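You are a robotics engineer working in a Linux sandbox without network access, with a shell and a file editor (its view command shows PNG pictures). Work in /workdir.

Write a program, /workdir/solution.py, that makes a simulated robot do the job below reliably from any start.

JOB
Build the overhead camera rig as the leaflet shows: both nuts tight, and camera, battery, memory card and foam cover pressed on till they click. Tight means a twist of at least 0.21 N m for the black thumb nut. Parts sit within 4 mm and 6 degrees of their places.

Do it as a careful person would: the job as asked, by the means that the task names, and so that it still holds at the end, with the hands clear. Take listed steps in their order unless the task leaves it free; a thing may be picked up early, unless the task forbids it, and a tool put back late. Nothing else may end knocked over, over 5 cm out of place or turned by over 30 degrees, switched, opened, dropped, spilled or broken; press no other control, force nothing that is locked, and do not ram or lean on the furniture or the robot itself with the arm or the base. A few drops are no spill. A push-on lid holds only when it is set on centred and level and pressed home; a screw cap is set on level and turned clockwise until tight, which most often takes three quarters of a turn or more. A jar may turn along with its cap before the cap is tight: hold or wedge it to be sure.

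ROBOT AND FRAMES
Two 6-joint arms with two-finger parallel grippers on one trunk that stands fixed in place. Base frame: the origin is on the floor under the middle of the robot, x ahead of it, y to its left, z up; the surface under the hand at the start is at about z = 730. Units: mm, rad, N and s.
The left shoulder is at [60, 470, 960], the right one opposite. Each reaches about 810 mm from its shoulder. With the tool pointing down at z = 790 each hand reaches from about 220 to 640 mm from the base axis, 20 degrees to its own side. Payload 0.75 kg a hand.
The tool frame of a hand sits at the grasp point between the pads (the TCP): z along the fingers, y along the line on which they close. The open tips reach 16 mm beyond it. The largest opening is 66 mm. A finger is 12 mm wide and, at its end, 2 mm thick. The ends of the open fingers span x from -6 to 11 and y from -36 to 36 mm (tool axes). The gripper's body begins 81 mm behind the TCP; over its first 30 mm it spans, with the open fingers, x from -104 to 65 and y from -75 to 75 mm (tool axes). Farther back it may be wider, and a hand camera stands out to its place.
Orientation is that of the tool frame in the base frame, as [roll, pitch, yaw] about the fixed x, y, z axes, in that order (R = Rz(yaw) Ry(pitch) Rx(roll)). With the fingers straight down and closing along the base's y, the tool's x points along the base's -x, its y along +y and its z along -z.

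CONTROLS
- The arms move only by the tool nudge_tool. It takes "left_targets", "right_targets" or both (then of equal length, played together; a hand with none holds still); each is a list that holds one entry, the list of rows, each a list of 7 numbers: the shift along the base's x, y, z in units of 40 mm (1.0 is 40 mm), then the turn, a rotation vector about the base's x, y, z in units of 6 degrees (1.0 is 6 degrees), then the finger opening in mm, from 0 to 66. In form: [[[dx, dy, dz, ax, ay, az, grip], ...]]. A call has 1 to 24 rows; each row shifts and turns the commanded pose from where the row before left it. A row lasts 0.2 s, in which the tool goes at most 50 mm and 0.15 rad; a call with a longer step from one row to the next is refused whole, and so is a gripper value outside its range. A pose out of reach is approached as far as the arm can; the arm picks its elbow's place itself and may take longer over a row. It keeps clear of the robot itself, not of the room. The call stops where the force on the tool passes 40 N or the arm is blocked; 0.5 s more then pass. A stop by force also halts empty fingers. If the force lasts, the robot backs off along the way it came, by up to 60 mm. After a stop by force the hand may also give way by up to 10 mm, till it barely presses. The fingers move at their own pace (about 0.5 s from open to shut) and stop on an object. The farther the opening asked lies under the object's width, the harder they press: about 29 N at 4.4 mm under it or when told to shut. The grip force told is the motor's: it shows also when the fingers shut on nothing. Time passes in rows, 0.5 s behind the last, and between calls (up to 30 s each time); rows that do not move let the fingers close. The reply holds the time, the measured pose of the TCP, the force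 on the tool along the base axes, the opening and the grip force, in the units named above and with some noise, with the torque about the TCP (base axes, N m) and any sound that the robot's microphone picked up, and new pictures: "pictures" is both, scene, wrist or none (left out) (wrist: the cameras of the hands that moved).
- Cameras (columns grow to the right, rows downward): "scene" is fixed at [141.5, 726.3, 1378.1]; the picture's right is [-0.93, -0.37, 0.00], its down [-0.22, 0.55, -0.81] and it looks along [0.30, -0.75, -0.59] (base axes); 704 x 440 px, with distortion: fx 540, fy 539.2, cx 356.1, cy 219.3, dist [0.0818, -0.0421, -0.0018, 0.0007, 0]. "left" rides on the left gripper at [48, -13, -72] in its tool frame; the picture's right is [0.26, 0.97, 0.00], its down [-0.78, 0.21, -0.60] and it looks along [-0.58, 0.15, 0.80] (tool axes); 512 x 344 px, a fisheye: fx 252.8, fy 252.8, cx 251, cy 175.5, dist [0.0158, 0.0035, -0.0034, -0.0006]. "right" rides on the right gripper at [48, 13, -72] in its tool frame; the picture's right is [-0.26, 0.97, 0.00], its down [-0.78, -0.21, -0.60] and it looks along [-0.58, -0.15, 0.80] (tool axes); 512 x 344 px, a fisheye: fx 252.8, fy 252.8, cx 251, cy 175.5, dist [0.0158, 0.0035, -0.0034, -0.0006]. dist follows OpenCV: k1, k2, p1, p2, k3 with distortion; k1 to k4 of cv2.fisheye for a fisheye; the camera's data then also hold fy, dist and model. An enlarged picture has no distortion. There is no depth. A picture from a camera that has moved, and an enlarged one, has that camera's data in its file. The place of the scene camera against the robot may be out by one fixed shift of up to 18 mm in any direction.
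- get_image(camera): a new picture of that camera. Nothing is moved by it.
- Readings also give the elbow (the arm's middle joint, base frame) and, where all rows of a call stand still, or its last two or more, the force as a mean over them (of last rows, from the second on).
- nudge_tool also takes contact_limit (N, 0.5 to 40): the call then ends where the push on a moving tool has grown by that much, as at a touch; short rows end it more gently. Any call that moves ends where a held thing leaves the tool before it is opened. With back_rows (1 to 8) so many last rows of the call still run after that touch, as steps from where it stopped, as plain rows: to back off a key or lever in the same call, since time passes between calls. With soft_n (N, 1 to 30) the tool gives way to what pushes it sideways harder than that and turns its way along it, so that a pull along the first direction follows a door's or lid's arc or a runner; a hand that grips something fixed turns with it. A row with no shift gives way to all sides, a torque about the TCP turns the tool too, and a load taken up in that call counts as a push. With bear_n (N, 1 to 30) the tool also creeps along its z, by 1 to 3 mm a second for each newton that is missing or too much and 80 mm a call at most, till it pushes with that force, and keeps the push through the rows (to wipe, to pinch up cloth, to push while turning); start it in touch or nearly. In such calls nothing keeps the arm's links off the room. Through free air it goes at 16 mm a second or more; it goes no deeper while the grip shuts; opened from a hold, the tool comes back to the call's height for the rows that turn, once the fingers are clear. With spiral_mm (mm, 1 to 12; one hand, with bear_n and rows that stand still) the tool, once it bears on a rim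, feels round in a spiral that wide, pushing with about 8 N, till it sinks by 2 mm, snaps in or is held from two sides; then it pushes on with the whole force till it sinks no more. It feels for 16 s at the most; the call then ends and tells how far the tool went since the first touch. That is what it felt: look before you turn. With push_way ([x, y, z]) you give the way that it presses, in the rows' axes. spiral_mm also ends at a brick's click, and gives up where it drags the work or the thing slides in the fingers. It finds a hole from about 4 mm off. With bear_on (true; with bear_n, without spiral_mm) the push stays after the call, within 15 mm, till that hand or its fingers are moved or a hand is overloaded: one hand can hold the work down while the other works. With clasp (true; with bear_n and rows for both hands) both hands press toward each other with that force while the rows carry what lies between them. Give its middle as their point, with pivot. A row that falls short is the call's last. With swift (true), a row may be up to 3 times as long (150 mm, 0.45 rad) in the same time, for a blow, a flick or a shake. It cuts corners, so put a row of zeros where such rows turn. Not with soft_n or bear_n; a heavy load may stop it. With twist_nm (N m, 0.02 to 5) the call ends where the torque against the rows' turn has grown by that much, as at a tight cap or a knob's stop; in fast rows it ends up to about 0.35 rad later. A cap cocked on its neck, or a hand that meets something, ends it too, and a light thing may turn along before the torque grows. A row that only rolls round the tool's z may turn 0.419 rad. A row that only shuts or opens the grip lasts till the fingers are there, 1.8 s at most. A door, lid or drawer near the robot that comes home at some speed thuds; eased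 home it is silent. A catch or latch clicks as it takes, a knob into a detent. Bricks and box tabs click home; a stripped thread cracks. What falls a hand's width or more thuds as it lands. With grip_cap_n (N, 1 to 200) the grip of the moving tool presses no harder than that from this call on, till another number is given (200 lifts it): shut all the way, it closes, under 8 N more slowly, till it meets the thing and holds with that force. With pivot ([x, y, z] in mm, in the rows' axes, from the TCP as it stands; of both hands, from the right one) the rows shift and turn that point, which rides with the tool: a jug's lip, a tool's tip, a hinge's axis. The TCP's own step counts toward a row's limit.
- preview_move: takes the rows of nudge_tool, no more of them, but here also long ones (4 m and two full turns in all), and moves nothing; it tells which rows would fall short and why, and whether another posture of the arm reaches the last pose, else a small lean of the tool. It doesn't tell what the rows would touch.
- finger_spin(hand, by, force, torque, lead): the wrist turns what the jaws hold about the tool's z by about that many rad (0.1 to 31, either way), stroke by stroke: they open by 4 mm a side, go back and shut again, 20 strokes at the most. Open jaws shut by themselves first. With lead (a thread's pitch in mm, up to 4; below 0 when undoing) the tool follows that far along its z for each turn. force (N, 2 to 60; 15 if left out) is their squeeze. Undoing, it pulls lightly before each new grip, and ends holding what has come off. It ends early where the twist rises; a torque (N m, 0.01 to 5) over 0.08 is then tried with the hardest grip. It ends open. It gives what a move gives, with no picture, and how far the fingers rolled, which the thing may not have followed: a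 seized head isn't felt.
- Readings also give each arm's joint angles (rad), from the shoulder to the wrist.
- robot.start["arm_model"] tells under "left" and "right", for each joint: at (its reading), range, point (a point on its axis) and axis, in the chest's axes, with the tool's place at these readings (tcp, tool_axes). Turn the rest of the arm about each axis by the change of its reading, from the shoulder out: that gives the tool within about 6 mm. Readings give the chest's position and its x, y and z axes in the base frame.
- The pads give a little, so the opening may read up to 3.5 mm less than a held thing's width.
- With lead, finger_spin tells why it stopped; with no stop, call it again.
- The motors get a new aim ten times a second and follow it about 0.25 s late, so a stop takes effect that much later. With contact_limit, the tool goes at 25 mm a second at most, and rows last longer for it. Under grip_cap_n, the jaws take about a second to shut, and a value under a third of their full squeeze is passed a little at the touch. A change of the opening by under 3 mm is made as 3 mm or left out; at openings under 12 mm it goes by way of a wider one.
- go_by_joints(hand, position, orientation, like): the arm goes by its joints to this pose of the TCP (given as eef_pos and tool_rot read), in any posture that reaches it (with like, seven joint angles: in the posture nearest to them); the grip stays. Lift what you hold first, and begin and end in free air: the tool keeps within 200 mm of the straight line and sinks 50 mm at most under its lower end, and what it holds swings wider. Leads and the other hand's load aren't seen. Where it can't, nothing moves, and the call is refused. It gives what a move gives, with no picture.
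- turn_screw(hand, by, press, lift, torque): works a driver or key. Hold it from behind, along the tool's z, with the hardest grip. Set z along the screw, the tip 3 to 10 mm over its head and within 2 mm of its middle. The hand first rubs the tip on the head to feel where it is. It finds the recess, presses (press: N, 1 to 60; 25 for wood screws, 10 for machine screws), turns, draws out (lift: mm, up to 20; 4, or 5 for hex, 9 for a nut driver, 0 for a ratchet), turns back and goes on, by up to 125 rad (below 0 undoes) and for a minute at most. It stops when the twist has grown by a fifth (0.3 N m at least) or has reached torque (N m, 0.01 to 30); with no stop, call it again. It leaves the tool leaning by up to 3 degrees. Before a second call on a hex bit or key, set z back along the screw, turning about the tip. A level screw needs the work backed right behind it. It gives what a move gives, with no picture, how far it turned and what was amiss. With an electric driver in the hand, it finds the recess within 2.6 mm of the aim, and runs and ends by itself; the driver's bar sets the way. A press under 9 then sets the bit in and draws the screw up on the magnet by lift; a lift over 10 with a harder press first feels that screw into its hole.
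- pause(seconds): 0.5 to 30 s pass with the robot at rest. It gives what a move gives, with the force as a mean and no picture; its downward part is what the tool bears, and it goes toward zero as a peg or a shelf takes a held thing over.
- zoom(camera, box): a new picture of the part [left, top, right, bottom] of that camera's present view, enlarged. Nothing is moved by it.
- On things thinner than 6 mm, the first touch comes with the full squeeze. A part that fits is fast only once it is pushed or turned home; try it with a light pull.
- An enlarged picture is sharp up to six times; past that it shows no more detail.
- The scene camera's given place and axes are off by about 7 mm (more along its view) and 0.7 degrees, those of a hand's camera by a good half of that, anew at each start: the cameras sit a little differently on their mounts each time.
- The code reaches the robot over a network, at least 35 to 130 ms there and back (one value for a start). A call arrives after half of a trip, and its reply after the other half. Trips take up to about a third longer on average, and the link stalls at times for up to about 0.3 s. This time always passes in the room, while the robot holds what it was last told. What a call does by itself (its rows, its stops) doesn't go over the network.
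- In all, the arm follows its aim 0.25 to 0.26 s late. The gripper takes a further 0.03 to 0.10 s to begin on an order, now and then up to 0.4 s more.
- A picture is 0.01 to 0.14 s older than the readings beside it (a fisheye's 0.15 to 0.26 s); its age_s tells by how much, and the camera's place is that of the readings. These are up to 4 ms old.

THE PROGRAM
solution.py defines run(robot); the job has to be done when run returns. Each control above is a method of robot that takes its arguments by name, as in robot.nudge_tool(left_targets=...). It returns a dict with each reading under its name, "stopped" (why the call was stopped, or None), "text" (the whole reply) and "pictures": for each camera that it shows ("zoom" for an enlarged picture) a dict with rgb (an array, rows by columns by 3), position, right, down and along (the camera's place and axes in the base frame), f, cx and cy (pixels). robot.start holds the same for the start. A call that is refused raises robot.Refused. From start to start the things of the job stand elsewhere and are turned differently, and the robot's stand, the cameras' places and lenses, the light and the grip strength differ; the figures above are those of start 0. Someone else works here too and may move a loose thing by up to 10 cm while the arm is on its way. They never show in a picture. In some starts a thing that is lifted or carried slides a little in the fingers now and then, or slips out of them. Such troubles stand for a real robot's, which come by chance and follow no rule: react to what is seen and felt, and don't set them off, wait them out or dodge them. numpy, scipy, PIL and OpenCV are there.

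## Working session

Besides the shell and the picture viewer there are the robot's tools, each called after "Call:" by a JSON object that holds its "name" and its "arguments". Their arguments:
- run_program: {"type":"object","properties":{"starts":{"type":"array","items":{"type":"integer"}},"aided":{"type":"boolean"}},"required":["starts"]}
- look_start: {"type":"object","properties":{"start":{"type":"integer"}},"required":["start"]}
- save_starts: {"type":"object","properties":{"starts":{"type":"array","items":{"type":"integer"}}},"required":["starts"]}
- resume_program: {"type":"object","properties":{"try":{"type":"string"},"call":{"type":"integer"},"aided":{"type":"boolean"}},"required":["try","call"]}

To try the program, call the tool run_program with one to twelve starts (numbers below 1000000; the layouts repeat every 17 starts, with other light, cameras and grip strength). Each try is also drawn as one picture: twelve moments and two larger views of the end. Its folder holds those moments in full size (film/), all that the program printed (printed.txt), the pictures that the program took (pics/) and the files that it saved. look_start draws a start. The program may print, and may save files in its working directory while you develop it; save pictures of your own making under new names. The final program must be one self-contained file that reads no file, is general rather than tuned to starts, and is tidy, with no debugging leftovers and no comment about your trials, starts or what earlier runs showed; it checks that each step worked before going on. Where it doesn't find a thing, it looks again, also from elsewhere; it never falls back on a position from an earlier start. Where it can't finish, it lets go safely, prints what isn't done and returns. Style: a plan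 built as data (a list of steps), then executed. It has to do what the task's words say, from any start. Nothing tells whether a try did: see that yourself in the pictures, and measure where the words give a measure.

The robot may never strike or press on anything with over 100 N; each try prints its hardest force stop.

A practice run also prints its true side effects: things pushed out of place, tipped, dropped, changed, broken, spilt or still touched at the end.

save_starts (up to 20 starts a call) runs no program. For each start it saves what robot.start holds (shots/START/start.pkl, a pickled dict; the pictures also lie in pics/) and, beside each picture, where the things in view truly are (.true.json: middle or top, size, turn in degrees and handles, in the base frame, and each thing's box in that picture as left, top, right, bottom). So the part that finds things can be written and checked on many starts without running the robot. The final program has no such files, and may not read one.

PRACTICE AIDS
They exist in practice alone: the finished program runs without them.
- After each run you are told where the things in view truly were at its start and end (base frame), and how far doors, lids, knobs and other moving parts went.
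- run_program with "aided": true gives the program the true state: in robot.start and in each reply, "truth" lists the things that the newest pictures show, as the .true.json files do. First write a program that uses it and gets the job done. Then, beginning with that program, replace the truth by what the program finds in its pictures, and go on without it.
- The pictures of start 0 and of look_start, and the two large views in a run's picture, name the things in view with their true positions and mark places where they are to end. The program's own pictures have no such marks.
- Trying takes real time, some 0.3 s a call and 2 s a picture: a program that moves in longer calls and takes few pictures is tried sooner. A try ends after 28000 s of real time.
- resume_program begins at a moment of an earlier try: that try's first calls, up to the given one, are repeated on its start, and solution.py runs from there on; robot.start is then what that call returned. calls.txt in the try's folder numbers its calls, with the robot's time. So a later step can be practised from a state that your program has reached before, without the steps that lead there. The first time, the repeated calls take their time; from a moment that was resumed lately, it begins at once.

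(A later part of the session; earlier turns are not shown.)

```bash
cd /workdir && cat src/k_plan.py src/m_skill.py
```

```text
# ---------------------------------------------------------------- choosing how to grip

FINGER_ROOM, GRIP_ERROR = 8.0, 3.0
REGRASP = 2.5

# A hand that holds a thing by a grasp, and comes in from so far back. T is the thing's pose, turned to suit the grasp;
# q holds the postures at the stations, and before is the same hold where the thing was earlier.
Hold = namedtuple('Hold', 'cost hand grasp width back T q before', defaults=[None] * 7)
NO_HOLD = Hold(np.inf)


def cheapest(holds):
    return min(holds, key=lambda hold: hold.cost, default=NO_HOLD)


def opening_for(width):
    return min(width + 2 * FINGER_ROOM, WIDEST)


def lift_for(thing):
    return 25.0 if thing.parent is None else thing.lift


def stations(tools, rise, back):
    """The tool's poses on the way up from a grasp, and last the one from which it comes in or to which it backs off."""
    heights = np.linspace(0, rise, int(rise / 30) + 2)
    return np.stack([shift(z=h) @ tools for h in heights] + [tools @ shift(z=-back / 2), tools @ shift(z=-back)], -3)


class Planner(Finder):
    """Chooses grasps that serve both where a thing lies and where it goes, with a regrasp between if need be."""

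    def grasps(self, hand, thing):
        """The holds, not yet placed anywhere, that leave the thing itself clear of the gripper."""
        kind = thing.kind
        holds = []
        for width in np.unique(kind.widths):
            k = np.flatnonzero(kind.widths == width)
            tool = np.concatenate([finger_blocks(width + 4), hand.body])
            room = np.min([clearance(spread_blocks(kind.grasps[k] @ shift(z=-back), tool), kind.blocks) for back in (0, 20, 40)], 0)
            k = k[room > 1]
            holds += [Hold(cost + 0.8 * hand.hides(kind, inv(grasp), width), hand, grasp, width, back)
                      for cost, grasp, back in zip(kind.costs[k], kind.grasps[k], kind.standoff(kind.grasps[k], width))]
        return holds

    def reach(self, hand, tools, rise, back):
        """The postures along the stations of each tool pose, for either bend of the wrist, and their strain."""
        qs = hand.angles(stations(tools, rise, back)).swapaxes(-2, -3)
        cost = strain(qs)
        cost = 0.5 * (cost.max(-1) + cost[..., 0])
        cost[np.abs(qs - qs[..., :1, :]).max((-1, -2)) > 1.3] = np.inf
        lowest = (tools[..., 2, :3] @ hand.body.reshape(-1, 3).T).min(-1) + tools[..., 2, 3]
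        cost[lowest < TABLE_Z + 4] = np.inf
        return cost, qs

    def placed(self, holds, thing, T, rise, without=()):
        """Those of one hand's holds that work with the thing at the pose T, each at its best posture."""
        if not holds:
            return []
        hand, poses = holds[0].hand, T @ thing.kind.alike
        cost, qs = self.reach(hand, poses @ np.array([hold.grasp for hold in holds])[:, None], rise,
                              np.array([hold.back for hold in holds])[:, None])
        cost, qs = cost.reshape(len(holds), -1), qs.reshape(len(holds), -1, *qs.shape[-2:])
        widths, fixed = np.array([hold.width for hold in holds]), self.obstacles((thing, *without))
        best, choice = np.full(len(holds), np.inf), np.zeros(len(holds), int)
        for trial in np.argsort(cost, 1).T[:20]:
            pending = np.flatnonzero(cost[np.arange(len(holds)), trial] < best - 0.1)
            for width in np.unique(widths[pending]):
                k = pending[widths[pending] == width]
                blocks = hand.blocks_at(qs[k, trial[k]], opening_for(width))
                room = np.minimum(clearance(blocks[:, :8], fixed), clearance(blocks[:, 8:], fixed) / 2 - 1)
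                room = room.reshape(len(k), -1).min(1)
                total = np.where(room > 1, cost[k, trial[k]] + 3 / np.maximum(room, 1) - 3 / 14, np.inf)
                choice[k] = np.where(total < best[k], trial[k], choice[k])
                best[k] = np.minimum(best[k], total)
        return [hold._replace(cost=hold.cost + best[i], T=poses[choice[i] // 2], q=qs[i, choice[i]], before=hold)
                for i, hold in enumerate(holds) if np.isfinite(best[i])]

    def swing(self, hold, q, without):
        """The turns about its upright axis, in degrees, between which the hand can go with the thing, from the posture q."""
        hand, angles = hold.hand, np.arange(-90, 91, 6)
        qs = hand.angles(hold.T @ turn('z', angles) @ hold.grasp)[:, int(q[4] < 0)]
        blocks, fixed = hand.blocks_at(qs, opening_for(hold.width)), self.obstacles(without)
        free = (strain(qs) < 4) & (clearance(blocks[:, :8], fixed) > 1) & (clearance(blocks[:, 8:], fixed) > 10)
        free[1:] &= np.abs(np.diff(qs, axis=0)).max(1) < 0.3
        return (max(angles[~free & (angles > 0)].min(initial=96) - 6, 0), min(angles[~free & (angles < 0)].max(initial=-96) + 6, 0))

    def seated(self, holds, thing, seat, rise, screwed):
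        """The holds that work at the seat; for what is screwed on, the shorter their strokes the more they cost."""
        holds = self.placed(holds, thing, seat, rise)
        if screwed:
            holds = [hold._replace(cost=hold.cost + (90 / (np.ptp(self.swing(hold, hold.q[0], [thing])) + 1)) ** 2) for hold in holds]
        return holds

    def hopes(self, holds, thing, poses):
        """For each pose of the thing a lower bound of the cost of any of one hand's holds there."""
        if not holds:
            return np.full(len(poses), np.inf)
        alike = thing.kind.alike[::max(len(thing.kind.alike) // 8, 1)]
        tools = poses[:, None, None] @ alike[:, None] @ np.array([hold.grasp for hold in holds])
        return (strain(holds[0].hand.angles(tools)).min(-1) + [hold.cost for hold in holds]).min((1, 2))

    def spots(self, thing):
        """Upright poses on free parts of the board and of the foot's plate."""
        kind = thing.kind
        radius = norm(kind.size[:2]) / 2
        on_board = [self.board.T @ shift(x, y) for x in np.arange(-165 + radius, 150, 24) for y in np.arange(-324, 325, 36)]
        on_foot = [self.foot.T @ shift(x, y, 10) for x in (radius - 54, 0) for y in (-70, -35, 0, 35, 70)]
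        places = np.array(on_board + on_foot)
        pad = np.array([block(2 * radius + 10, 2 * radius + 10, 3, 60)])
        places = places[clearance(spread_blocks(places, pad), self.obstacles([thing])) > 0]
        yaws = turn('z', np.arange(0, 360 / len(kind.alike), 30))
        return (places[:, None] @ yaws @ shift(*-kind.shape.centre[:2])).reshape(-1, 4, 4)

    def meetings(self, thing):
        """Upright poses in the air over the board, where one hand may pass the thing to the other."""
        x = self.board.T[0, 3]
        places = np.array([shift(x + dx, y, z) for dx in (-110, -50) for y in (-70, 0, 70) for z in (820, 900, 1000)])
        yaws = turn('z', np.arange(0, 360 / len(thing.kind.alike), 22.5))
        poses = (places[:, None] @ yaws).reshape(-1, 4, 4)
        return poses[clearance(spread_blocks(poses, thing.kind.blocks), self.obstacles([thing])) > 25]

    def pairs(self, gives, takes):
        """The cheapest pair of holds by which two hands can have the thing at once."""
        def blocks(hold):
            return hold.hand.blocks_at(hold.q[[0, -2, -1]], opening_for(hold.width))

        best = (NO_HOLD, NO_HOLD)
        if not gives or not takes:
            return best
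        costs, bodies = np.array([take.cost for take in takes]), np.array([blocks(take) for take in takes])
        tools = np.array([take.T @ take.grasp for take in takes])
        for give in sorted(gives, key=lambda hold: hold.cost):
            tool = give.T @ give.grasp
            k = np.flatnonzero((give.cost + costs + 0.6 < best[0].cost + best[1].cost)
                               & ((norm(tools[:, :3, 3] - tool[:3, 3], 1) > 24) | (np.abs(tools[:, :3, 1] @ tool[:3, 1]) < 0.3)))
            room, body = np.full(len(k), FAR), blocks(give)
            for mine, theirs in ((0, 0), (0, 1), (1, 0), (0, 2), (2, 0)):
                room = np.minimum(room, clearance(bodies[k, theirs], body[mine]))
                k, room = k[room > 3], room[room > 3]
            total = costs[k] + 15 / room
            if len(k) and give.cost + total.min() < best[0].cost + best[1].cost:
                best = (give, takes[k[total.argmin()]]._replace(cost=total.min()))
        return best

    def regrasp(self, thing, firsts, lasts, bound, penalty):
        """The cheapest way, under the bound, from one of the first holds to one of the last:
        the hold that leaves the thing, the one that takes it again, and whether they meet in the air."""
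        firsts, lasts = ({hand: sorted((h for h in holds if h.hand is hand), key=lambda hold: hold.cost)[:90]
                          for hand in self.hands} for holds in (firsts, lasts))
        best = (NO_HOLD, NO_HOLD, False)
        for in_air in (False, True) if thing.kind.stands else (True,):
            poses = self.meetings(thing) if in_air else self.spots(thing)
            extra = penalty + (2.0 if in_air and thing.kind.stands else 0.0)
            hope = {(i, hand): self.hopes(holds[hand], thing, poses) for i, holds in enumerate((firsts, lasts)) for hand in self.hands}
            ways = [(hope[0, a][k] + hope[1, b][k] + extra, poses[k], a, b) for k in range(len(poses))
                    for a in self.hands for b in self.hands if a is not b or not in_air]
            ways.sort(key=lambda way: way[0] + 0.6 * self.chance.random())
            fruitful = 0
            for least, T, a, b in ways[:40 if in_air else 250]:
                if least < bound - 0.1 and fruitful < 6:
                    takes = self.placed(lasts[b], thing, T, 25)
                    gives = self.placed(firsts[a], thing, T, 25) if takes else []
                    give, take = self.pairs(gives, takes) if in_air else (cheapest(gives), cheapest(takes))
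                    fruitful += give.cost + take.cost < 5
                    if give.cost + take.cost + extra < bound:
                        bound, best = give.cost + take.cost + extra, (give, take, in_air)
        return bound, best

    def plan(self, thing, seat, rise, screwed, penalty):
        """The cost of bringing the thing to the seat, and the next thing to do for it: 'pick', 'insert' or
        'set down' with a hold, or 'pass' with two. A hold that is already taken may be a little too deep."""
        holder = thing.parent if thing.parent in self.hands else None
        grasps = {hand: self.grasps(hand, thing) for hand in self.hands}
        if holder:
            firsts = [holder.hold._replace(cost=0.0, grasp=inv(thing.local))]
        else:
            firsts = [hold for hand in self.hands for hold in self.placed(grasps[hand], thing, thing.T, lift_for(thing))]
        spare = GRIP_ERROR if holder else 0
        direct = cheapest(hold for hand in self.hands for hold in self.seated(
            [first for first in firsts if first.hand is hand], thing, shift(z=spare) @ seat, rise - spare, screwed))
        cost, give = direct.cost, NO_HOLD
        if cost > penalty + 1:
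            lasts = [hold for hand in self.hands for hold in self.seated(grasps[hand], thing, seat, rise, screwed)]
            cost, (give, take, in_air) = self.regrasp(thing, firsts, lasts, cost, penalty)
        if np.isinf(cost):
            return cost, None, ()
        if not holder:
            return cost, 'pick', [(direct if give is NO_HOLD else give).before]
        if give is NO_HOLD:
            return cost, 'insert', [direct]
        return (cost, 'pass', [give, take]) if in_air else (cost, 'set down', [give])


# ---------------------------------------------------------------- taking and leaving things

# How a thing may have moved in the fingers: a swivel, give or take so many mm and degrees, and how unlikely that is.
SLIPS = [(0, 1.2, 2.5, 0.0), (0, 4, 7, 0.05)] + [(s * a, 4, 6, 0.1 + a / 500) for a in (15, 30, 45, 60, 80) for s in SIDES]


def around(point, size):
    return point + block(2 * size, 2 * size, -size, size)


class Handler(Planner):
    """Picks things up, passes them from hand to hand and sets them down."""

    def lose(self, thing):
        thing.put(None, thing.T, 30, 20)
        thing.known = False

    def face(self, hand, thing):
        """Bring the hand's camera to see the thing from the side; False if there is no place to do so."""
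        q = self.viewpoint(hand, thing.centre, 130 + thing.kind.size.max(), lambda cameras: 3 * np.abs(cameras[:, 2, 2] + 0.45),
                           (thing, thing.parent))
        if q is not None:
            self.travel(hand, q)
        return q is not None

    def inspect(self, hand, thing, twins=False):
        """Look at a loose thing close by, and tell it from its look-alike poses if asked; if it is not there, it is lost."""
        for _ in range(2):
            picture = self.snap(hand, thing.blocks.reshape(-1, 3))
            if twins and thing.parent is None:
                self.tell_apart(hand, picture, thing)
            if self.sight(hand, picture, thing) is not False:
                return
            thing.doubt(4, 4, about=thing.centre)
        if thing.parent not in self.hands:
            self.lose(thing)
        raise Trouble('the %s is not where it was' % thing.name)

    def square_up(self, hand, local, mm, degrees):
        """What the fingers grip is square and centred between them, but may slide and swivel there by about so much."""
        tool, across = inv(local), hand.hold.grasp[:3, 1]
        tool = pose(tool[:3, 3] - across * (across @ (tool[:3, 3] - hand.hold.grasp[:3, 3])),
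                    rotation(np.cross(tool[:3, 1], across)) @ tool[:3, :3])
        hand.holds.put(hand, hand.T @ inv(tool), (mm, 0.35, mm), (0.5, degrees, 0.5), hand.T, hand.T[:3, 3])

    def check_hold(self, hand, eye=None):
        """Make sure that the thing is still in the fingers, and find how it sits there; True if it has barely moved.
        Where the fingers hide it from their own camera, the eye of the other hand looks, if it is at hand."""
        thing, before = hand.holds, hand.holds.local
        if not hand.gripping:
            raise Trouble('the %s has slipped out' % thing.name)
        eye = eye if hand.hides(thing.kind, before, hand.hold.width) else hand
        if eye is None:
            self.square_up(hand, before, 1.5, 3)
            return True
        picture, best = self.snap(eye, thing.blocks.reshape(-1, 3), 20), (GOOD_FIT - 0.1, None)
        for swivel, mm, degrees, penalty in SLIPS:
            if swivel and best[0] > 0.6:
                break
            self.square_up(hand, turn('y', swivel) @ before, mm, degrees)
            fit = self.match(eye, picture, thing)
            if fit is not None and fit.score - penalty > best[0]:
                best = fit.score - penalty, fit, (turn('y', swivel) @ before, mm, degrees)
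        if best[1] is None:
            self.square_up(hand, before, 3, 5)
            raise Trouble('the %s does not show in the fingers' % thing.name)
        self.square_up(hand, *best[2])
        self.accept(eye, thing, best[1])
        return norm(gap(inv(before), inv(thing.local)) * (1, 1, 1, 40, 40, 40)) < 5

    def home_in(self, hand, goal, mm):
        """Go to a pose, and make up for what the arm falls short of it; gives how far off it still is."""
        for _ in range(3):
            self.glide({hand: goal}, 9)
            off = norm(gap(hand.T, goal)[:3])
            if not mm < off < 7:
                break
        return off

    def approach(self, hold, thing):
        """Bring the open fingers round the thing, by sight."""
        hand, planned = hold.hand, hold.T @ hold.grasp
        grasp = inv(thing.T) @ planned
        hand.hold, hand.grip = hold._replace(grasp=grasp, before=None), opening_for(hold.width)
        self.travel(hand, hold.q[-1], hold.q)
        self.inspect(hand, thing, twins=True)
        if norm(gap(planned, thing.T @ grasp) * (1, 1, 1, 50, 50, 50)) > 9:
            raise Trouble('the %s lies otherwise than it seemed to' % thing.name)
        self.home_in(hand, thing.T @ grasp @ shift(z=4 - hold.back), 2.5)
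        self.inspect(hand, thing)
        hand.way_out = [thing.T @ grasp @ shift(z=-hold.back)]
        if self.home_in(hand, thing.T @ grasp, 1.6) > 3:
            thing.doubt(3, 4, about=thing.centre)
            raise Trouble('the fingers do not get round the %s' % thing.name)

    def shut(self, hand, thing):
        width = hand.hold.width
        with contextlib.suppress(Stopped):
            self.set_grip(hand, width - thing.kind.give - 8, 4)
        if not hand.gripping or not width - 2 * thing.kind.give - 7 < hand.opening < width + 3:
            hand.grip = opening_for(width)
            thing.doubt(3, 4, about=thing.centre)
            raise Trouble('the fingers did not shut on the %s' % thing.name)

    def take_over(self, hand, thing):
        hand.holds = thing
        self.square_up(hand, inv(hand.T) @ thing.T, 1.2, 2.5)

    def pick(self, thing, hold):
        hand, rise = hold.hand, lift_for(thing)
        self.approach(hold, thing)
        self.shut(hand, thing)
        if thing.parent is not None:
            thing.parent.doubt((1.5, 1.5, 0), (0, 0, 1))
        self.take_over(hand, thing)
        hand.way_out = [shift(z=rise) @ hand.T]
        self.back_out(hand, 8)
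        self.check_hold(hand)

    def back_out(self, hand, pace=12.0):
        """Leave a tight place by the way that was noted on going in."""
        while hand.way_out:
            self.glide({hand: hand.way_out.pop(0)}, pace)

    def release(self, hand):
        hand.holds = None
        self.set_grip(hand, opening_for(hand.hold.width), 3)
        hand.way_out = [hand.T @ shift(z=-hand.hold.back)]
        self.back_out(hand)

    def confirm_hold(self, hand, eye=None):
        if not self.check_hold(hand, eye):
            raise Trouble('the %s has moved in the fingers' % hand.holds.name)

    def bring(self, hold, station):
        self.travel(hold.hand, hold.q[station], hold.q)
        self.confirm_hold(hold.hand)

    def hand_over(self, thing, give, take):
        self.bring(give, 0)
        T = thing.T @ inv(give.T) @ take.T
        take = take._replace(T=T, q=[nearest(take.hand.angles(T @ take.grasp @ shift(z=-take.back)), take.q[-1])])
        self.approach(take, thing)
        self.shut(take.hand, thing)
        take.hand.way_out = []
        self.take_over(take.hand, thing)
        self.release(give.hand)
        self.check_hold(take.hand)

    def set_down(self, thing, hold):
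        hand = hold.hand
        self.bring(hold, -3)
        goal = hold.T @ inv(thing.local)
        hand.way_out = [shift(z=25) @ goal]
        self.glide({hand: shift(z=6) @ goal})
        self.glide({hand: shift(z=-1.5) @ goal}, 4, free=False)
        thing.put(None, shift(z=hold.T[2, 3] - thing.T[2, 3]) @ upright(thing.T), (1.5, 1.5, 0.4), (0.3, 0.3, 2))
        self.release(hand)
        self.inspect(hand, thing)

    def lay_aside(self, hand):
        """Put down what the hand holds on a free part of the board, however it sits in the fingers."""
        thing, hold = hand.holds, hand.hold._replace(cost=0.0, grasp=inv(hand.holds.local))
        ways = (turn('z', np.arange(0, 360, 30))[:, None] @ turn('y', np.arange(-60, 61, 7.5)) @ DOWN @ thing.local).reshape(-1, 4, 4)
        corners = spread_blocks(ways, thing.kind.blocks).reshape(len(ways), -1, 3)
        ways = shift(*-corners.mean(1).T[:2], 2 - corners[..., 2].min(1)) @ ways
        rests = np.array(thing.kind.rests[not thing.kind.stands:])[:, None] @ thing.kind.alike
        askew = 1 - (ways[:, 2, :3] @ rests[..., 2, :3].reshape(-1, 3).T).max(1)
        places = np.array([self.board.T @ shift(x, y) for x in range(-120, 121, 40) for y in range(-320, 321, 40)])
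        poses = (places[:, None] @ ways).reshape(-1, 4, 4)
        cost = strain(hand.angles(poses @ hold.grasp)).min(1) + np.tile(100 * askew, len(places))
        poses = poses[np.argsort(cost)[:3000]]
        poses = poses[clearance(spread_blocks(shift(z=9) @ poses, thing.kind.blocks), self.obstacles()) > 9]
        for T in poses[:200]:
            for hold_there in self.placed([hold], thing, T, 25):
                self.travel(hand, hold_there.q[-3], hold_there.q)
                self.glide({hand: hold_there.T @ hold.grasp}, 5, free=False)
                self.lose(thing)
                return self.release(hand)
        raise Trouble('there is no room to lay the %s aside' % thing.name)

    def empty_hands(self):
        for hand in self.hands:
            if hand.holds:
                self.lay_aside(hand)

    def withdraw(self):
        self.empty_hands()
        for hand in self.hands:
            hand.grip = WIDEST
            self.park(hand)

    def recover(self):
        """After a trouble: note what has left the fingers, and get the hands into free air."""
        for hand in self.hands:
            if hand.holds and not hand.gripping:
                self.lose(hand.holds)
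                hand.holds, hand.grip = None, opening_for(hand.hold.width)
            if not hand.holds and hand.opening < hand.grip - 3:
                self.set_grip(hand, hand.grip, 3)
            self.back_out(hand)
```

```bash
cd /workdir && cat src/n_fit.py src/y_steps.py src/z_run.py; cat x/hook.py
```

```text
# ---------------------------------------------------------------- putting parts in

HOVER, SEATED = 12.0, 4.5
BEST_PLACE = (495, -45)
THREAD, PITCH, TIGHT = 7.0, 1.25, 0.27


def footing(bases):
    """The frame in which a part's place is given: its base, or the line from one post's top to the other's."""
    if len(bases) == 1:
        return bases[0].T
    left, right = (carry(base.T, (0, 0, POST_LENGTH)) for base in bases)
    return pose((left + right) / 2) @ turn('z', np.degrees(np.arctan2(right[0] - left[0], left[1] - right[1])))


class Seat:
    """Where a held part is to go: a pose on its bases, reached along their upright axis."""

    def __init__(self, step, bases, thing, hold):
        self.step, self.bases, self.thing, self.hand = step, bases, thing, hold.hand
        self.local = pose(step.place[:3, 3], (inv(footing(bases)) @ hold.T)[:3, :3])
        self.drift = np.zeros(2)
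        self.ends = np.array([(0, s * POST_Y, 0) for s in SIDES] if len(bases) > 1 else [(0, 0, 0)], float)

    def pose(self, height=0.0):
        return footing(self.bases) @ shift(z=height) @ self.local

    def tool(self, height):
        return shift(*self.drift) @ self.pose(height) @ inv(self.thing.local)

    @property
    def height(self):
        return (inv(self.pose()) @ self.thing.T)[2, 3]

    @property
    def mouths(self):
        """Where the part first meets its bases."""
        return carry(self.pose(self.step.depth), self.ends)

    def error(self):
        """How far the part's ends are off their axes, and how far it is turned, in degrees."""
        off = inv(self.pose()) @ self.thing.T
        return (norm((carry(off, self.ends) - self.ends)[:, :2], 1).max(),
                lean_of(off) if self.thing.kind.round else np.degrees(norm(rotvec(off))))


class Fitter(Handler):
    """Lines parts up by sight and slides them home by feel."""

    def __init__(self, robot):
        super().__init__(robot)
        self.built, self.last = {}, None

    def bases(self, step):
        return [self.built[name] for name in step.bases]

    def post_watch(self, seat, hold):
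        """Bring the free hand's camera to see the mouth from across the holding hand's view."""
        hand, eye = seat.hand, self.other(seat.hand)
        mouth = min(seat.mouths, key=lambda point: norm(point - eye.shoulder))
        view = unit((mouth - hand.camera.T[:3, 3]) * (1, 1, 0))
        path = hand.blocks_at(hold.q, WIDEST).reshape(-1, 8, 3)
        q = self.viewpoint(eye, mouth + (0, 0, 4), 170, lambda cameras: 1.5 * np.abs(cameras[:, :3, 2] @ view)
                           + 2 * np.abs(cameras[:, 2, 2] + 0.35), (seat.thing, *seat.bases), path)
        if q is None:
            return self.park(eye)
        eye.grip = WIDEST
        self.travel(eye, q)
        return eye

    def watch(self, seat, eye):
        """Sight the part and its bases from both hands."""
        things, seen = [seat.thing, *seat.bases], []
        for hand, mouth in itertools.product(filter(None, (seat.hand, eye)), seat.mouths):
            near = [t for t in self.things if t.built and t not in things and norm(t.centre - mouth) < 130]
            points = np.r_[around(mouth, 32), around(seat.hand.T[:3, 3], 22)]
            seen.append(self.look(hand, things + near, points))
        for thing, results in zip(things, zip(*seen)):
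            if False in results and True not in results:
                thing.doubt(1.5, 1.5)
                raise Trouble('the %s is not as it was thought to be' % thing.name)

    def line_up(self, seat, eye):
        """Hold the part square over the mouth, a little above it."""
        step, seat.drift = seat.step, np.zeros(2)
        for k, height in enumerate((7, 5, 3.5, 3, 3, 3)):
            self.glide({seat.hand: seat.tool(step.depth + height)}, 6)
            if k < 2:
                self.watch(seat, eye)
            mm, degrees = seat.error()
            if k > 0 and mm < 0.5 * step.leeway and degrees < 1:
                return

    def lowest(self, seat):
        """How low the part can be brought before the fingers, once open, would touch something."""
        hand, heights = seat.hand, np.arange(seat.step.short + GRIP_ERROR, -3.1, -1)
        tools = np.array([seat.tool(height) for height in heights])
        room = clearance(spread_blocks(tools, finger_blocks(opening_for(hand.hold.width))), self.obstacles())
        return heights[np.minimum.accumulate(room) > 0.5].min(initial=heights[0])

    def wiggle(self, seat):
        """Bear lightly on the part where it sticks and move it round in a spiral; True if it sinks."""
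        hand, stuck = seat.hand, seat.height
        push = np.array([0, 0, -3.5]), seat.pose(stuck)[:3, 3]
        turns = np.arange(7) * 2 * np.pi / 7
        for radius in (1.5, 2.7, 4):
            self.lead(hand, hand.q, [shift(radius * np.cos(a), radius * np.sin(a)) @ seat.tool(stuck) for a in turns]
                      + [seat.tool(stuck)], push=push)
            if seat.height < stuck - 2:
                return True
        return False

    def slide_in(self, seat):
        """Lower the part, by small steps at the mouth, and wiggle it where it sticks; True if it gets far enough."""
        hand, step = seat.hand, seat.step
        q, height, snags = hand.q, seat.height, 0
        low = self.lowest(seat)
        enough = max(low, 0) + step.catch
        while height > low and (step.finish == 'rest' or seat.height > enough):
            height = max(height - (3.5 if height > step.depth - 10 else 20), low)
            q = self.lead(hand, q, [seat.tool(height)])
            if seat.height < step.depth - 8:
                seat.drift = 0.6 * (seat.thing.T - seat.pose(seat.height))[:2, 3]
            if seat.height > enough and (seat.height > height + 4 or height == low):
                snags += 1
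                if snags > 3 or not self.wiggle(seat):
                    return False
                q, height = hand.q, seat.height
        return seat.height < enough

    def press_home(self, seat):
        """Push straight down, ever harder, till the part clicks."""
        hand, trim, calm = seat.hand, np.zeros(3), seat.hand.force * (1, 1, 0)
        direction = unit(np.r_[0.005 * (seat.bases[0].T[:2, 3] - seat.pose()[:2, 3]), -1])
        try:
            for newtons in range(6, 32, 3):
                if self.clicked:
                    break
                q = hand.line(seat.tool(seat.height), 99)[-1]
                self.play({hand: [hand.command(q, (newtons * direction + trim, seat.thing.centre))]}, 3)
                trim += 0.4 * (newtons * direction + hand.force - 0.5 * calm) * (1, 1, 0.5)
        except Stopped:
            pass
        hand.way = np.zeros(6)
        self.play({hand: [hand.command(hand.q, (3 * direction, seat.thing.centre))]}, 1)
        return self.clicked

    def screw_tight(self, seat):
        """Turn the nut clockwise, stroke by stroke, till it is seen to be down and has resisted three times running."""
        hand, nut = seat.hand, seat.thing
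        grasp, start, height, resisted = inv(nut.local), 0, THREAD, 0
        holds = [hand.hold._replace(T=seat.pose(), grasp=shift(z=z) @ hand.hold.grasp) for z in (0, GRIP_ERROR / 2, GRIP_ERROR)]
        hold = max(holds, key=lambda hold: np.ptp(self.swing(hold, hand.q, [nut])) - 8 * hold.grasp[2, 3])
        first, last = self.swing(hold, hand.q, [nut])
        shut, hand.way_out = hand.grip, []

        def arc(a, b, z, degrees, wait):
            angles = np.r_[[a] * wait, np.linspace(a, b, int(abs(b - a) / degrees) + 2)[1:]]
            return seat.pose(z) @ turn('z', angles) @ grasp

        for stroke in range(int(12 * 360 / max(first - last, 20))):
            height = max(height - 0.9 * PITCH * (start - last) / 360, 0)
            hand.grip, end, stopped = shut, last, False
            try:
                self.lead(hand, hand.q, arc(start, last, height - 1.5, 4 if resisted else 8, 3), 40, twist_nm=TIGHT + 0.03)
            except Stopped:
                end, stopped = yaw_of(inv(seat.pose()) @ hand.T @ inv(grasp)), True
            if not hand.gripping:
                raise Trouble('the fingers did not shut on the %s' % seat.step.name)
            resisted = resisted + 1 if stopped or hand.moment[2] > TIGHT else 0
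            grasp, start, hand.holds, hand.grip = hold.grasp, first, None, hold.width + 12
            nut.put(seat.bases[0], seat.pose(height), (0.3, 0.3, 1.5), 0.5)
            self.lead(hand, hand.q, arc(end, first, height, 8, 3 if resisted else 1), 40)
            hand.learn(hand.q - 2 * STILL * hand.way)
            if stroke % 6 == 0 or resisted > 2:
                self.watch(seat, None)
                if resisted > 2 and seat.height < 3:
                    return True
                height = np.clip((height + seat.height) / 2, 0, THREAD)
        return False

    def seen_height(self, thing, base, place, lookers):
        """How high above its place on the base the thing is seen; None if it does not show there."""
        pictures = [(hand, self.snap(hand, carry(place, thing.kind.shape.corners), 20)) for hand in lookers]
        worth = {}
        for height in (0, 8, 16, 24):
            thing.put(base, shift(z=height) @ place, (0.8, 0.8, 2.5), thing.kind.rock)
            fits = filter(None, (self.match(hand, picture, thing) for hand, picture in pictures))
            worth[height] = np.mean([fit.score for fit in fits] or [0]) - 0.1 * (height > 0)
        thing.put(base, shift(z=max(worth, key=worth.get)) @ place, (0.8, 0.8, 2.5), thing.kind.rock)
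        seen = []
        for hand, picture in pictures:
            self.sight(hand, picture, base)
            seen.append(self.sight(hand, picture, thing))
        return (inv(base.T) @ thing.T)[2, 3] - (inv(base.T) @ place)[2, 3] if any(seen) else None

    def check_seat(self, step, thing, place, lookers):
        """Make sure by sight that the part that was let go sits in its place, and note it as built."""
        base = self.bases(step)[0]
        height = self.seen_height(thing, base, base.T @ place, lookers)
        for hand in self.hands:
            if (height is None or height > SEATED) and step.finish == 'rest' and self.face(hand, thing):
                height = self.seen_height(thing, base, base.T @ place, [hand])
        if step.finish == 'rest' and height is None:
            self.lose(thing)
            raise Trouble('the %s does not show in its place' % step.name)
        if step.finish == 'rest' and height > SEATED:
            thing.lift = max(step.depth - height, 0) + HOVER
            raise Trouble('the %s sticks %.0f mm above its place' % (step.name, height))
        thing.put(base, base.T @ place, (0.8, 0.8, 0.4), thing.kind.rock)
        thing.name, thing.built, self.built[step.name] = step.name, True, thing

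    def insert(self, step, thing, hold):
        hand = hold.hand
        seat = Seat(step, self.bases(step), thing, hold)
        self.travel(hand, hold.q[-3], hold.q)
        eye = self.post_watch(seat, hold)
        for _ in range(5):
            self.confirm_hold(hand, eye)
            self.watch(seat, eye)
            self.line_up(seat, eye)
            hand.way_out, self.clicked = [seat.tool(step.depth + HOVER)], False
            done = self.slide_in(seat) and (self.press_home(seat) if step.finish == 'click' else self.look(hand, [thing]) != [False])
            self.unsettle(seat.bases)
            if done:
                break
            self.back_out(hand)
        else:
            raise Trouble('the %s does not go in' % thing.name)
        if step.finish == 'screw':
            eye = self.park(self.other(hand))
            if not self.screw_tight(seat):
                raise Trouble('the %s does not get tight' % step.name)
        thing.put(seat.bases[0], footing(seat.bases) @ step.place, (0.6, 0.6, 4), 1.5)
        place = thing.local
        self.release(hand)
        self.unsettle(seat.bases)
        self.check_seat(step, thing, place, list(filter(None, (hand, eye))))

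    def unsettle(self, bases):
        """A touch may have shifted the bases in their own seats, and the foot on the board."""
        self.foot.doubt((1, 1, 0), (0, 0, 0.4))
        for base in bases:
            while base is not self.foot:
                base.doubt((0.3, 0.3, 0), (0.5, 0.5, 0.8))
                base = base.parent

    def mount(self, step):
        """Bring a part of the step's kind to its place, regrasping it as often as it takes."""
        for moves in range(8):
            spare = [t for t in self.things if t.kind is step.kind and not t.built]
            held = [t for t in spare if t.parent in self.hands]
            for thing in spare:
                self.find(thing)
            seat, rise = shift(z=step.short) @ footing(self.bases(step)) @ step.place, step.depth + HOVER - step.short
            best = (np.inf,)
            for thing in held or sorted(spare, key=lambda t: (t is not self.last, -t.centre[1])):
                plan = (*self.plan(thing, seat, rise, step.finish == 'screw', REGRASP + moves), thing)
                best = min(best, plan, key=lambda plan: plan[0])
                if best[0] < 9:
                    break
            if np.isinf(best[0]):
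                raise Trouble('no way is seen to bring the %s to its place' % step.name)
            _, action, holds, self.last = best
            if action == 'insert':
                return self.insert(step, self.last, *holds)
            {'pick': self.pick, 'pass': self.hand_over, 'set down': self.set_down}[action](self.last, *holds)

    def draw_foot(self):
        """Draw the foot, by both its sockets, some way toward the place that the arms reach best."""
        foot = self.foot
        if abs(yaw_of(foot.T)) > 90:
            foot.put(None, foot.T @ turn('z', 180), (2, 2, 0.4), (0.2, 0.2, 0.5))
        self.built['foot'], foot.built = foot, True
        shifts = np.array([shift(-r * np.cos(a), -r * np.sin(a)) for r in (20, 30, 40) for a in np.radians([0, 15, 30, 45])])
        room = clearance(spread_blocks(shifts @ foot.T, FOOT.blocks + (0, 0, 2)), self.obstacles([foot, self.board]))
        gain = norm(foot.T[:2, 3] - BEST_PLACE) - norm((shifts @ foot.T)[:, :2, 3] - BEST_PLACE, 1) - 99 * (room < 8)
        if gain.max() < 15:
            return
        move, holds = shifts[gain.argmax()], []
        for hand in self.hands:
            own = [hold for hold in self.placed(self.grasps(hand, foot), foot, foot.T, 0)
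                   if (inv(foot.T) @ hold.T @ hold.grasp)[1, 3] * hand.sign > 0]
            holds.append(cheapest(self.placed(own, foot, move @ foot.T, 0)).before)
        if None in holds:
            return
        for hold in holds:
            self.approach(hold, foot)
        for hold in holds:
            self.shut(hold.hand, foot)
        starts = [hand.T for hand in self.hands]
        self.glide({hand: shift(z=2) @ move @ hand.T for hand in self.hands}, 5, free=False)
        went = np.mean([hand.T[:2, 3] - T[:2, 3] for hand, T in zip(self.hands, starts)], 0)
        foot.local = shift(*went) @ foot.local
        foot.doubt((3, 3, 0), (0, 0, 1))
        for hand in self.hands:
            self.release(hand)
        for hand in self.hands:
            self.look(hand, [foot])


# ---------------------------------------------------------------- the plan

# A part, what it goes on and where it sits there, how far it slides in, how far off the axis it still finds its way,
# how it is made fast, how far above its seat it may stop sliding, and how far above its seat it is let go.
Step = namedtuple('Step', 'name kind bases place depth leeway finish catch short', defaults=('rest', 4.0, 0.0))

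BOTH = (('left', 1), ('right', -1))
PLAN = [
    *[Step(side + ' post', POST, ['foot'], shift(0, s * POST_Y, 10), 45, 2) for side, s in BOTH],
    *[Step(side + ' sleeve', SLEEVE, [side + ' post'], shift(z=45), 169, 3, short=4) for side, s in BOTH],
    *[Step(side + ' light panel', PANEL, [side + ' post'], shift(z=81) @ turn('z', -90 * s), 133, 3, short=4) for side, s in BOTH],
    *[Step(side + ' diffuser', DIFFUSER, [side + ' light panel'], shift(40.3, 0, 3), 47, 1.6, short=12) for side, s in BOTH],
    Step('bridge', BRIDGE, ['left post', 'right post'], SAME, 24, 3),
    *[Step(side + ' nut', NUT, [side + ' post'], shift(z=POST_LENGTH + 8), 16, 2, 'screw', 11) for side, s in BOTH],
    Step('lens', LENS, ['bridge'], shift(z=-38), 50, 2, short=7),
    Step('camera', CAMERA, ['lens'], shift(z=55), 8, 1.6, 'click', 5.5),
    Step('memory card', CARD, ['camera'], shift(0, CARD_Y, 26), 16, 1, 'click', 11),
    Step('battery', BATTERY, ['camera'], shift(0, BATTERY_Y, 21), 21, 1, 'click', 17),
    Step('microphone', MIC, ['bridge'], shift(0, MIC_Y, 8), 18, 2),
    Step('foam cover', FOAM, ['microphone'], shift(z=50.5), 25.5, 2, 'click', 18),
]


ATTEMPTS = 9


def carry_out(rig, action, *arguments):
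    """Do one step. After a trouble try it again from a fresh look, and after several with a fresh grip too."""
    for attempt in range(ATTEMPTS):
        try:
            rig.recover()
            if attempt % 4 == 0 and attempt:
                rig.empty_hands()
            return action(*arguments)
        except (Trouble, rig.robot.Refused) as trouble:
            print('trouble:', trouble)
    raise Lost('the trouble does not end')


def run(robot):
    rig = Fitter(robot)
    try:
        carry_out(rig, rig.survey)
        carry_out(rig, rig.draw_foot)
        for step in PLAN:
            carry_out(rig, rig.mount, step)
        print('The rig is built.')
    except Lost as reason:
        print('Stopped: %s. Not done: %s.' % (reason, ', '.join(step.name for step in PLAN if step.name not in rig.built)))
    with contextlib.suppress(Lost):
        carry_out(rig, rig.withdraw)
# dev harness: logging, overlays, state saving / resuming
import pickle, io, os, time, json, traceback, functools
np.set_printoptions(precision=2, suppress=True, linewidth=220)
OPT = json.load(open('/workdir/opt.json'))
_log = open('log.txt', 'w', buffering=1)
class D: calls = 0; shots = 0; t = 0.0; last = None; drawn = None; rows = []
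def say(*a): print('%6.1f #%d' % (D.t, D.calls), *a, file=_log)
def r1(v): return np.round(np.asarray(v, float), 1)
class Link:
    def __init__(s, robot): s.robot, s.Refused, s.start = robot, robot.Refused, robot.start
    def __getattr__(s, n):
        def f(**k):
            try: r = getattr(s.robot, n)(**k); D.calls += 1
            except s.Refused as e: say('  REFUSED', n, e); raise
            if n == 'go_by_joints': say('    anchor', k['hand'], r[k['hand'] + '_eef_pos'], r[k['hand'] + '_ft_force'], r[k['hand'] + '_moment'])
            if 'time' in r:
                D.t = r['time']; D.last = r
                odd = [l for l in r['text'].splitlines() if not l.startswith(('time', 'left', 'right', 'chest', 'stopped'))]
                if odd or r['stopped']: say('  REPLY', r['stopped'], odd)
                D.rows.append((D.calls, n, k, {a: b for a, b in r.items() if a not in ('text', 'pictures')}))
            return r
        return f
def flush_picture():
    if D.drawn is not None and D.drawn[1]:
        pic, items, name = D.drawn; im = np.ascontiguousarray((255 * (pic.rgb[..., ::-1] / 255.) ** 0.75).astype(np.uint8))
        for pts, ok in items:
            for u, v in pic.project(pts).round().astype(int):
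                if 0 <= u < 512 and 0 <= v < 512: im[v, u] = (0, 255, 0) if ok else (255, 0, 255)
        os.makedirs('o', exist_ok=True); cv2.imwrite('o/%s.jpg' % name, cv2.rotate(im, cv2.ROTATE_180), [1, 92])
    D.drawn = None
_snap, _sight, _fit = Watcher.snap, Watcher.sight, Picture.fit
def snap(self, hand, *a, **k):
    flush_picture(); p = _snap(self, hand, *a, **k); D.drawn = (p, [], '%04d%s' % (D.calls, hand.side[0])); p.call = D.calls
    D.rows.append((D.calls, 'view', hand.side, {t.name + str(i): inv(hand.camera.T) @ t.T for i, t in enumerate(self.things) if t.known}))
    return p
def fit(self, *a, **k): D.fit = _fit(self, *a, **k); return D.fit
def sight(self, hand, picture, thing, *a):
    before = inv(hand.camera.T) @ thing.T; D.fit = None; r = _sight(self, hand, picture, thing, *a)
    if D.fit is not None:
        g = gap(before, inv(hand.camera.T) @ thing.T if r else D.fit.T)
        if D.drawn and len(D.fit.points): D.drawn[1].append((D.fit.points, r))
        picture.notes = getattr(picture, 'notes', []) + ['%s%s %.2f (%.1f,%.1f)' % ('' if r else '!', thing.name, D.fit.score, norm(g[:3]), np.degrees(norm(g[3:])))]
    return r
Watcher.snap, Watcher.sight, Picture.fit = snap, sight, fit
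def traced(cls, name, before=None, after=None):
    f = getattr(cls, name)
    @functools.wraps(f)
    def g(self, *a, **k):
        if before: say(before(self, *a, **k))
        r = f(self, *a, **k)
        if after: say(after(self, r, *a, **k))
        return r
    setattr(cls, name, g)
def tilt(g): return int(round(np.degrees(np.arccos(np.clip(-g[2, 2], -1, 1))) * np.sign(-g[2, 0] + 1e-9)))
def hs(h): return '%s tilt %d at %s w%d cost %.1f' % (h.hand.side, tilt(h.grasp), r1(h.grasp[:3, 3]), h.width, h.cost)
def notes(self, r, hand, *a, **k): return '    look %s ' % hand.side[0] + '; '.join(getattr(D.drawn[0], 'notes', []))
traced(Watcher, 'look', after=notes)
traced(Handler, 'inspect', after=notes)
traced(Robot, 'drive', after=lambda s, r, paths, *a, **k: '    drive ' + ' '.join('%s %d err %s' % (h.side[0], len(q), r1(gap(h.frames(q[-1])[-1], h.T)[:3])) for h, q in paths.items()))
traced(Finder, 'take_bearings', after=notes)
traced(Finder, 'scan', after=lambda s, r, hand, *a, **k: '  scan %s missing %s' % (hand.side, [t.name for t in s.things if not t.known]))
for n in ('pick', 'set_down', 'hand_over'): traced(Handler, n, before=lambda s, t, *h, n=n: '  %s %s at %s: %s' % (n, t.name, r1(t.T[:3, 3]), ' -> '.join(map(hs, h))))
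traced(Handler, 'lay_aside', before=lambda s, h: '  lay_aside %s' % h.holds.name)
traced(Fitter, 'insert', before=lambda s, st, t, h: '  insert %s' % hs(h))
traced(Handler, 'shut', after=lambda s, r, h, t: '    shut %.1f (w %d) force %.1f' % (h.opening, h.hold.width, D.last[h.side + '_grip_force']))
traced(Robot, 'glide', after=lambda s, r, goals, *a, **k: '    glide ' + ' '.join('%s err %s F %s' % (h.side[0], r1(gap(g, h.T) * [1, 1, 1, 57, 57, 57]), r1(h.force)) for h, g in goals.items()))
traced(Robot, 'lead', after=lambda s, r, h, q, g, *a, **k: '    lead%d z %.1f err %s F %s M %s' % (len(g), g[-1][2, 3], r1(gap(g[-1], h.T) * [1, 1, 1, 57, 57, 57]), r1(h.force), h.moment))
traced(Fitter, 'slide_in', before=lambda s, seat: '   slide from %.1f error %s' % (seat.height, np.round(seat.error(), 2)), after=lambda s, r, seat: '   slid %s to %.1f error %s' % (r, seat.height, np.round(seat.error(), 2)))
traced(Fitter, 'seen_height', after=lambda s, r, t, b, p, l: '   seen height %s off %s %s' % (r and r1(r), r1(gap(p, t.T) * [1, 1, 1, 57, 57, 57]), '; '.join(getattr(D.drawn[0], 'notes', []))))
traced(Fitter, 'lowest', after=lambda s, r, *a: '   lowest %s' % r)
_ch = Handler.check_hold
def check_hold(self, hand, eye=None):
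    before = hand.holds.local; D.scores = []
    try: return _ch(self, hand, eye)
    finally:
        if D.drawn and D.scores:
            f = max(D.scores, key=lambda f: f.score)
            if len(f.points): D.drawn[1].append((f.points, f.score > GOOD_FIT))
        say('    hold', hand.side[0], 'open %.1f' % hand.opening, ' '.join('%.2f' % f.score for f in D.scores), 'moved', r1(gap(before, hand.holds.local)[3:] * 57), r1(gap(inv(before), inv(hand.holds.local))[:3]))
Handler.check_hold = check_hold
_match = Watcher.match
def match(self, *a):
    f = _match(self, *a)
    if f is not None and hasattr(D, 'scores'): D.scores.append(f)
    return f
Watcher.match = match
traced(Fitter, 'press_home', after=lambda s, r, seat: '   pressed %s to %.1f error %s' % (r, seat.height, np.round(seat.error(), 2)))
_learn = Hand.learn
def learn(self, before):
    lag = nearest(solve(self.shoulder, self.aim), self.q) - self.q
    t = self.holds
    D.rows.append((D.calls, 'lag', self.side, dict(kind=t and NAMES[id(t.kind)], q=self.q, before=before, lag=lag, way=self.way, bias=self.bias, force=self.force, point=None if t is None else t.centre)))
    _learn(self, before)
Hand.learn = learn
_play = Robot.play
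def play(self, aims, hold=0, **k):
    _play(self, aims, hold, **k)
    if hold == 3 and all(aims.values()):
        for h in aims: say('    push F', r1(h.force), 'M', h.moment, 'at', r1(h.T[:3, 3]))
Robot.play = play
_judge = Finder.judge
def judge(self, hand, picture, thing, guesses):
    r = _judge(self, hand, picture, thing, guesses)
    if r and r[0][0] > 0.3:
        say('    judge', thing.name, 'wide' if guesses[0][1] is None else 'close', ' '.join('%.2f/%.2f' % (w, f.score) for w, T, f in r[:3]), np.round(carry(hand.camera.T @ r[0][2].T, thing.kind.shape.centre)))
        if D.drawn and len(r[0][2].points): D.drawn[1].append((r[0][2].points, r[0][0] > SURE_FIT))
    return r
Finder.judge = judge
traced(Fitter, 'watch', after=lambda s, r, seat, eye: '   watch h %.1f error %s' % (seat.height - seat.step.depth, np.round(seat.error(), 2)))
NAMES = {id(v): k for k, v in list(globals().items()) if isinstance(v, (Kind, type)) and k[0].isupper()}
class Saver(pickle.Pickler):
    def persistent_id(s, o):
        if isinstance(o, Link): return 'link'
        if isinstance(o, Kind): return NAMES[id(o)]
    def reducer_override(s, o):
        if isinstance(o, type) and id(o) in NAMES and o.__module__ == Kind.__module__: return eval, (NAMES[id(o)],)
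        return NotImplemented
def save(rig, k):
    os.makedirs('state', exist_ok=True); Saver(open('state/%02d.pkl' % k, 'wb')).dump((rig, k, D.calls, D.t))
    pickle.dump(D.rows, open('rows.pkl', 'wb'))
def restore(path, link):
    class U(pickle.Unpickler):
        def persistent_load(s, p): return link if p == 'link' else globals()[p]
        def find_class(s, m, n): return (lambda name: globals()[name]) if n == 'eval' else super().find_class(m, n)
    return U(open(path, 'rb')).load()
_print = print
def print(*a, **k):
    _print(*a, **k)
    if 'file' not in k: say('PRINT', *a)
def run(robot):
    link = Link(robot); first = -2
    if robot.start['time'] > 0:
        rig, first, D.calls, D.t = restore('/workdir/' + OPT['resume'], link); first -= 2
        if 'fix' in globals(): fix(rig)
    else: rig = Fitter(link)
    k = first - 1
    try:
        for k in range(first, OPT.get('until', len(PLAN) + 2) - 2):
            save(rig, k + 2); say('STEP', k + 2, PLAN[k].name if k >= 0 else ('survey', 'foot')[k], 'cpu %.0f' % time.process_time())
            if k + 2 in OPT.get('skip', []): continue
            carry_out(rig, *([rig.survey], [rig.draw_foot])[k] if k < 0 else (rig.mount, PLAN[k]))
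        save(rig, min(k + 3, 98)); say('END', k + 3)
        if k + 3 == 19: carry_out(rig, rig.withdraw)
    except Exception:
        say(traceback.format_exc()[-900:]); _print(traceback.format_exc()[-200:]); save(rig, 99)
    try:
        if 'extra' in globals(): extra(rig)
    except Exception:
        say(traceback.format_exc()[-900:])
    flush_picture(); pickle.dump(D.rows, open('rows.pkl', 'wb'))
    for t in rig.things: open('belief.txt', 'a').write('%s %s %s %.1f %.1f\n' % (t.name, t.known, r1(t.centre), yaw_of(t.T), lean_of(t.T)))
    for t in []: say('  belief', t.name, t.known, r1(t.centre), round(yaw_of(t.T), 1), round(lean_of(t.T), 1))
```

```bash
cd /workdir && grep -n "STEP\|PRINT\|REPLY\|  pick\|  insert\|hand_over\|set_down\|lay_aside\|hold " runs/044_start103/log.txt | cut -c1-220 | head -70
```

```text
1:   0.0 #0 STEP 0 survey cpu 1
57:  53.0 #44 STEP 1 foot cpu 12
76:  81.5 #65 STEP 2 left post cpu 13
77:  81.5 #65   pick post at [583.5 323.3 747.4]: left tilt 23 at [  0.   0. 120.] w20 cost 0.2
87:  93.9 #75     hold l open 19.6 0.82 0.79 moved [-0.1  0.6 -0.7] [-0.5  2.4  0.2]
88:  93.9 #75   insert left tilt 23 at [ -0.5   1.  121.7] w20 cost 0.1
91: 102.4 #78     hold l open 20.3 0.21 0.21 0.31 0.31 0.41 0.32 0.34 0.37 0.31 0.00 0.27 0.00 moved [ 0.1 -0.   0.7] [ 0.5 -0.   0. ]
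92: 102.4 #78 PRINT trouble: the post does not show in the fingers
93: 102.4 #78   insert left tilt 23 at [  0.    1.  121.7] w20 cost 0.1
96: 105.4 #81     hold l open 20.3 0.20 0.21 0.27 0.30 0.43 0.33 0.31 0.30 0.28 0.22 0.21 0.25 moved [ 0. -0.  0.] [-0.  0.  0.]
97: 105.4 #81 PRINT trouble: the post does not show in the fingers
98: 105.4 #81   insert left tilt 23 at [  0.    1.  121.7] w20 cost 0.1
101: 108.4 #84     hold l open 20.0 0.28 0.45 0.51 0.54 0.26 0.51 0.26 0.42 0.21 0.34 0.22 0.39 moved [ -2.  -20.4   0.4] [ 0.  -0.6  0.9]
102: 108.4 #84 PRINT trouble: the post has moved in the fingers
103: 108.4 #84   insert left tilt 4 at [  0.    0.4 122.6] w20 cost 0.2
106: 112.3 #87     hold l open 19.4 0.51 0.54 0.86 moved [ 0.6 12.3 -0.1] [ 0.  -3.4  0.7]
107: 112.3 #87 PRINT trouble: the post has moved in the fingers
108: 112.3 #87   lay_aside post
```

```bash
cd /workdir && cat x/ov.py; cat x/st.py; cat x/cal.py | head -50; cat x/ed1.py
```

```text
"""ov.py run cols scale call call ... : overlays montage"""
from dev import *
run=glob.glob('runs/%s_*'%sys.argv[1].zfill(3) if '_' not in sys.argv[1] else 'runs/'+sys.argv[1])[0]
ims=[]
for c in sys.argv[4:]:
    f=glob.glob(run+'/o/%04d*'%int(c))
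    if f: im=cv2.imread(f[0]); cv2.putText(im,f[0].split('/')[-1][:5],(4,18),0,.6,(0,255,255),2); ims.append(im)
grid(ims,int(sys.argv[2]),scale=float(sys.argv[3]))
"""state(run,k): a saved rig, offline; ideal harness"""
exec(open('x/ideal.py').read().split("if __name__=='__main__':\n  for a in sys.argv[1:]:\n    w=ideal")[0])
def state(run,k,cls=None):
    class U(pickle.Unpickler):
        def persistent_load(s,p): return None if p=='link' else G[p]
        def find_class(s,m,n): return (lambda name:G[name]) if n=='eval' else super().find_class(m,n)
    d=run if '/' in str(run) else glob.glob('runs/%03d_*'%run)[0]
    w=U(open('%s/state/%02d.pkl'%(d,k),'rb')).load()[0]
    w.__class__=cls or Ideal; w.notes=[]; w.rows=0; w.bad=[]
    return w
def hs(H,n=7): return ' '.join('%s/%d/%.1f'%(','.join('%d'%round(x) for x in np.r_[h.grasp[1:3,3],np.degrees(np.arctan2(h.grasp[1,1],h.grasp[0,1]))]),tilt(h.grasp),h.cost) for h in sorted(H,key=lambda h:h.cost)[:n])+' (%d)'%len(H)
def why(w,st,n=7):
    seat=shift(z=st.short)@footing(w.bases(st))@st.place
    for t in [t for t in w.things if t.kind is st.kind and not t.built]:
        print(st.name,'at',t.T[:3,3],round(yaw_of(t.T)),'seat',seat[:3,3],'near',[(u.name,(u.centre-t.centre)[:2].round()) for u in w.things if u is not t and norm(u.centre-t.centre)<110])
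        for hand in w.hands:
            g=w.grasps(hand,t)
            print(' ',hand.side,'firsts',hs(w.placed(g,t,t.T,lift_for(t)),n))
            print(' ',hand.side,'lasts ',hs(w.placed(g,t,seat,st.depth+HOVER-st.short),n))
"""replay of the survey's wide pictures of a run; zooms are cut from the wide picture unless a logged one covers the box"""
exec(open('x/st.py').read())
import functools
@functools.cache
def files(d): return dict(zip([int(l.split()[0]) for l in open(d+'/calls.txt') if l.split()[-1]=='zoom'],sorted(glob.glob(d+'/pics/*_zoom.png'),key=lambda f:int(f.split('/')[-1].split('_')[0]))))
def view_of(d,n):
    f=files(d)[n]; v=json.load(open(f[:-3]+'json')); v['rgb']=cv2.imread(f)[...,::-1].copy(); return v
class Replay:
    Refused=KeyError
    def __init__(s,d,cls):
        s.d=d; s.w=state(d,0,cls); s.w.robot=s; s.R=pickle.load(open(d+'/rows.pkl','rb'))
    def zoom(s,camera,box):
        h=getattr(s.w,camera); f,m,_=h.optics; b=np.array(box,float)
        if b[2]-b[0]>=339 or s.n<5: return {'pictures':{'zoom':view_of(s.d,s.n)}}
        c=np.array([[b[0],b[1]],[b[2],b[3]],[b[0],b[3]],[b[2],b[1]]])-m; r=norm(c,1)[:,None]; xy=np.tan(r/f)*c/r
        best=view_of(s.d,s.n)
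        for n in s.more:
            v=view_of(s.d,n); p=xy*v['f']+(v['cx'],v['cy'])
            if norm((p.min(0)+p.max(0))/2-256)<70 and np.ptp(p,axis=0).max()<680: best=v
        return {'pictures':{'zoom':best}}
    def wides(s,last=999):
        """yields (call, hand) standing at each first picture after a move"""
        fresh=False; rows=[r for r in s.R if r[1] not in('lag',)]
        for i,r in enumerate(rows):
            if r[0]>last: return
            if r[1]!='view': s.w.take(dict(r[3],text='')); fresh=True; continue
            if not fresh: continue
            fresh=False; s.n=r[0]; h=getattr(s.w,r[2]); s.more=[]
            for q in rows[i+1:]:
                if q[1]!='view': break
                s.more.append(q[0])
            if s.n<5: s.w.check_mount(h)
            else: yield s.n,h
DIRS=sorted(glob.glob('runs/044_start*'))
import re
def sub(path, old, new, count=1):
    s=open(path).read()
    assert s.count(old)>=1, (path, old)
    assert count!=1 or s.count(old)==1, ('many', path, old)
    open(path,'w').write(s.replace(old,new))
def method(path, name, new):
    """replace a method or function by name"""
    s=open(path).read()
    m=re.search(r'^( *)def %s\(.*?(?=^\1(?:def |@)|^class |^# ---|^def |^[A-Z_]+ = |\Z)'%name, s, re.S|re.M)
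    assert m,(path,name)
    tail=m.group(0)[len(m.group(0).rstrip('\n')):]
    open(path,'w').write(s[:m.start()]+new.strip('\n')+tail+s[m.end():])
```

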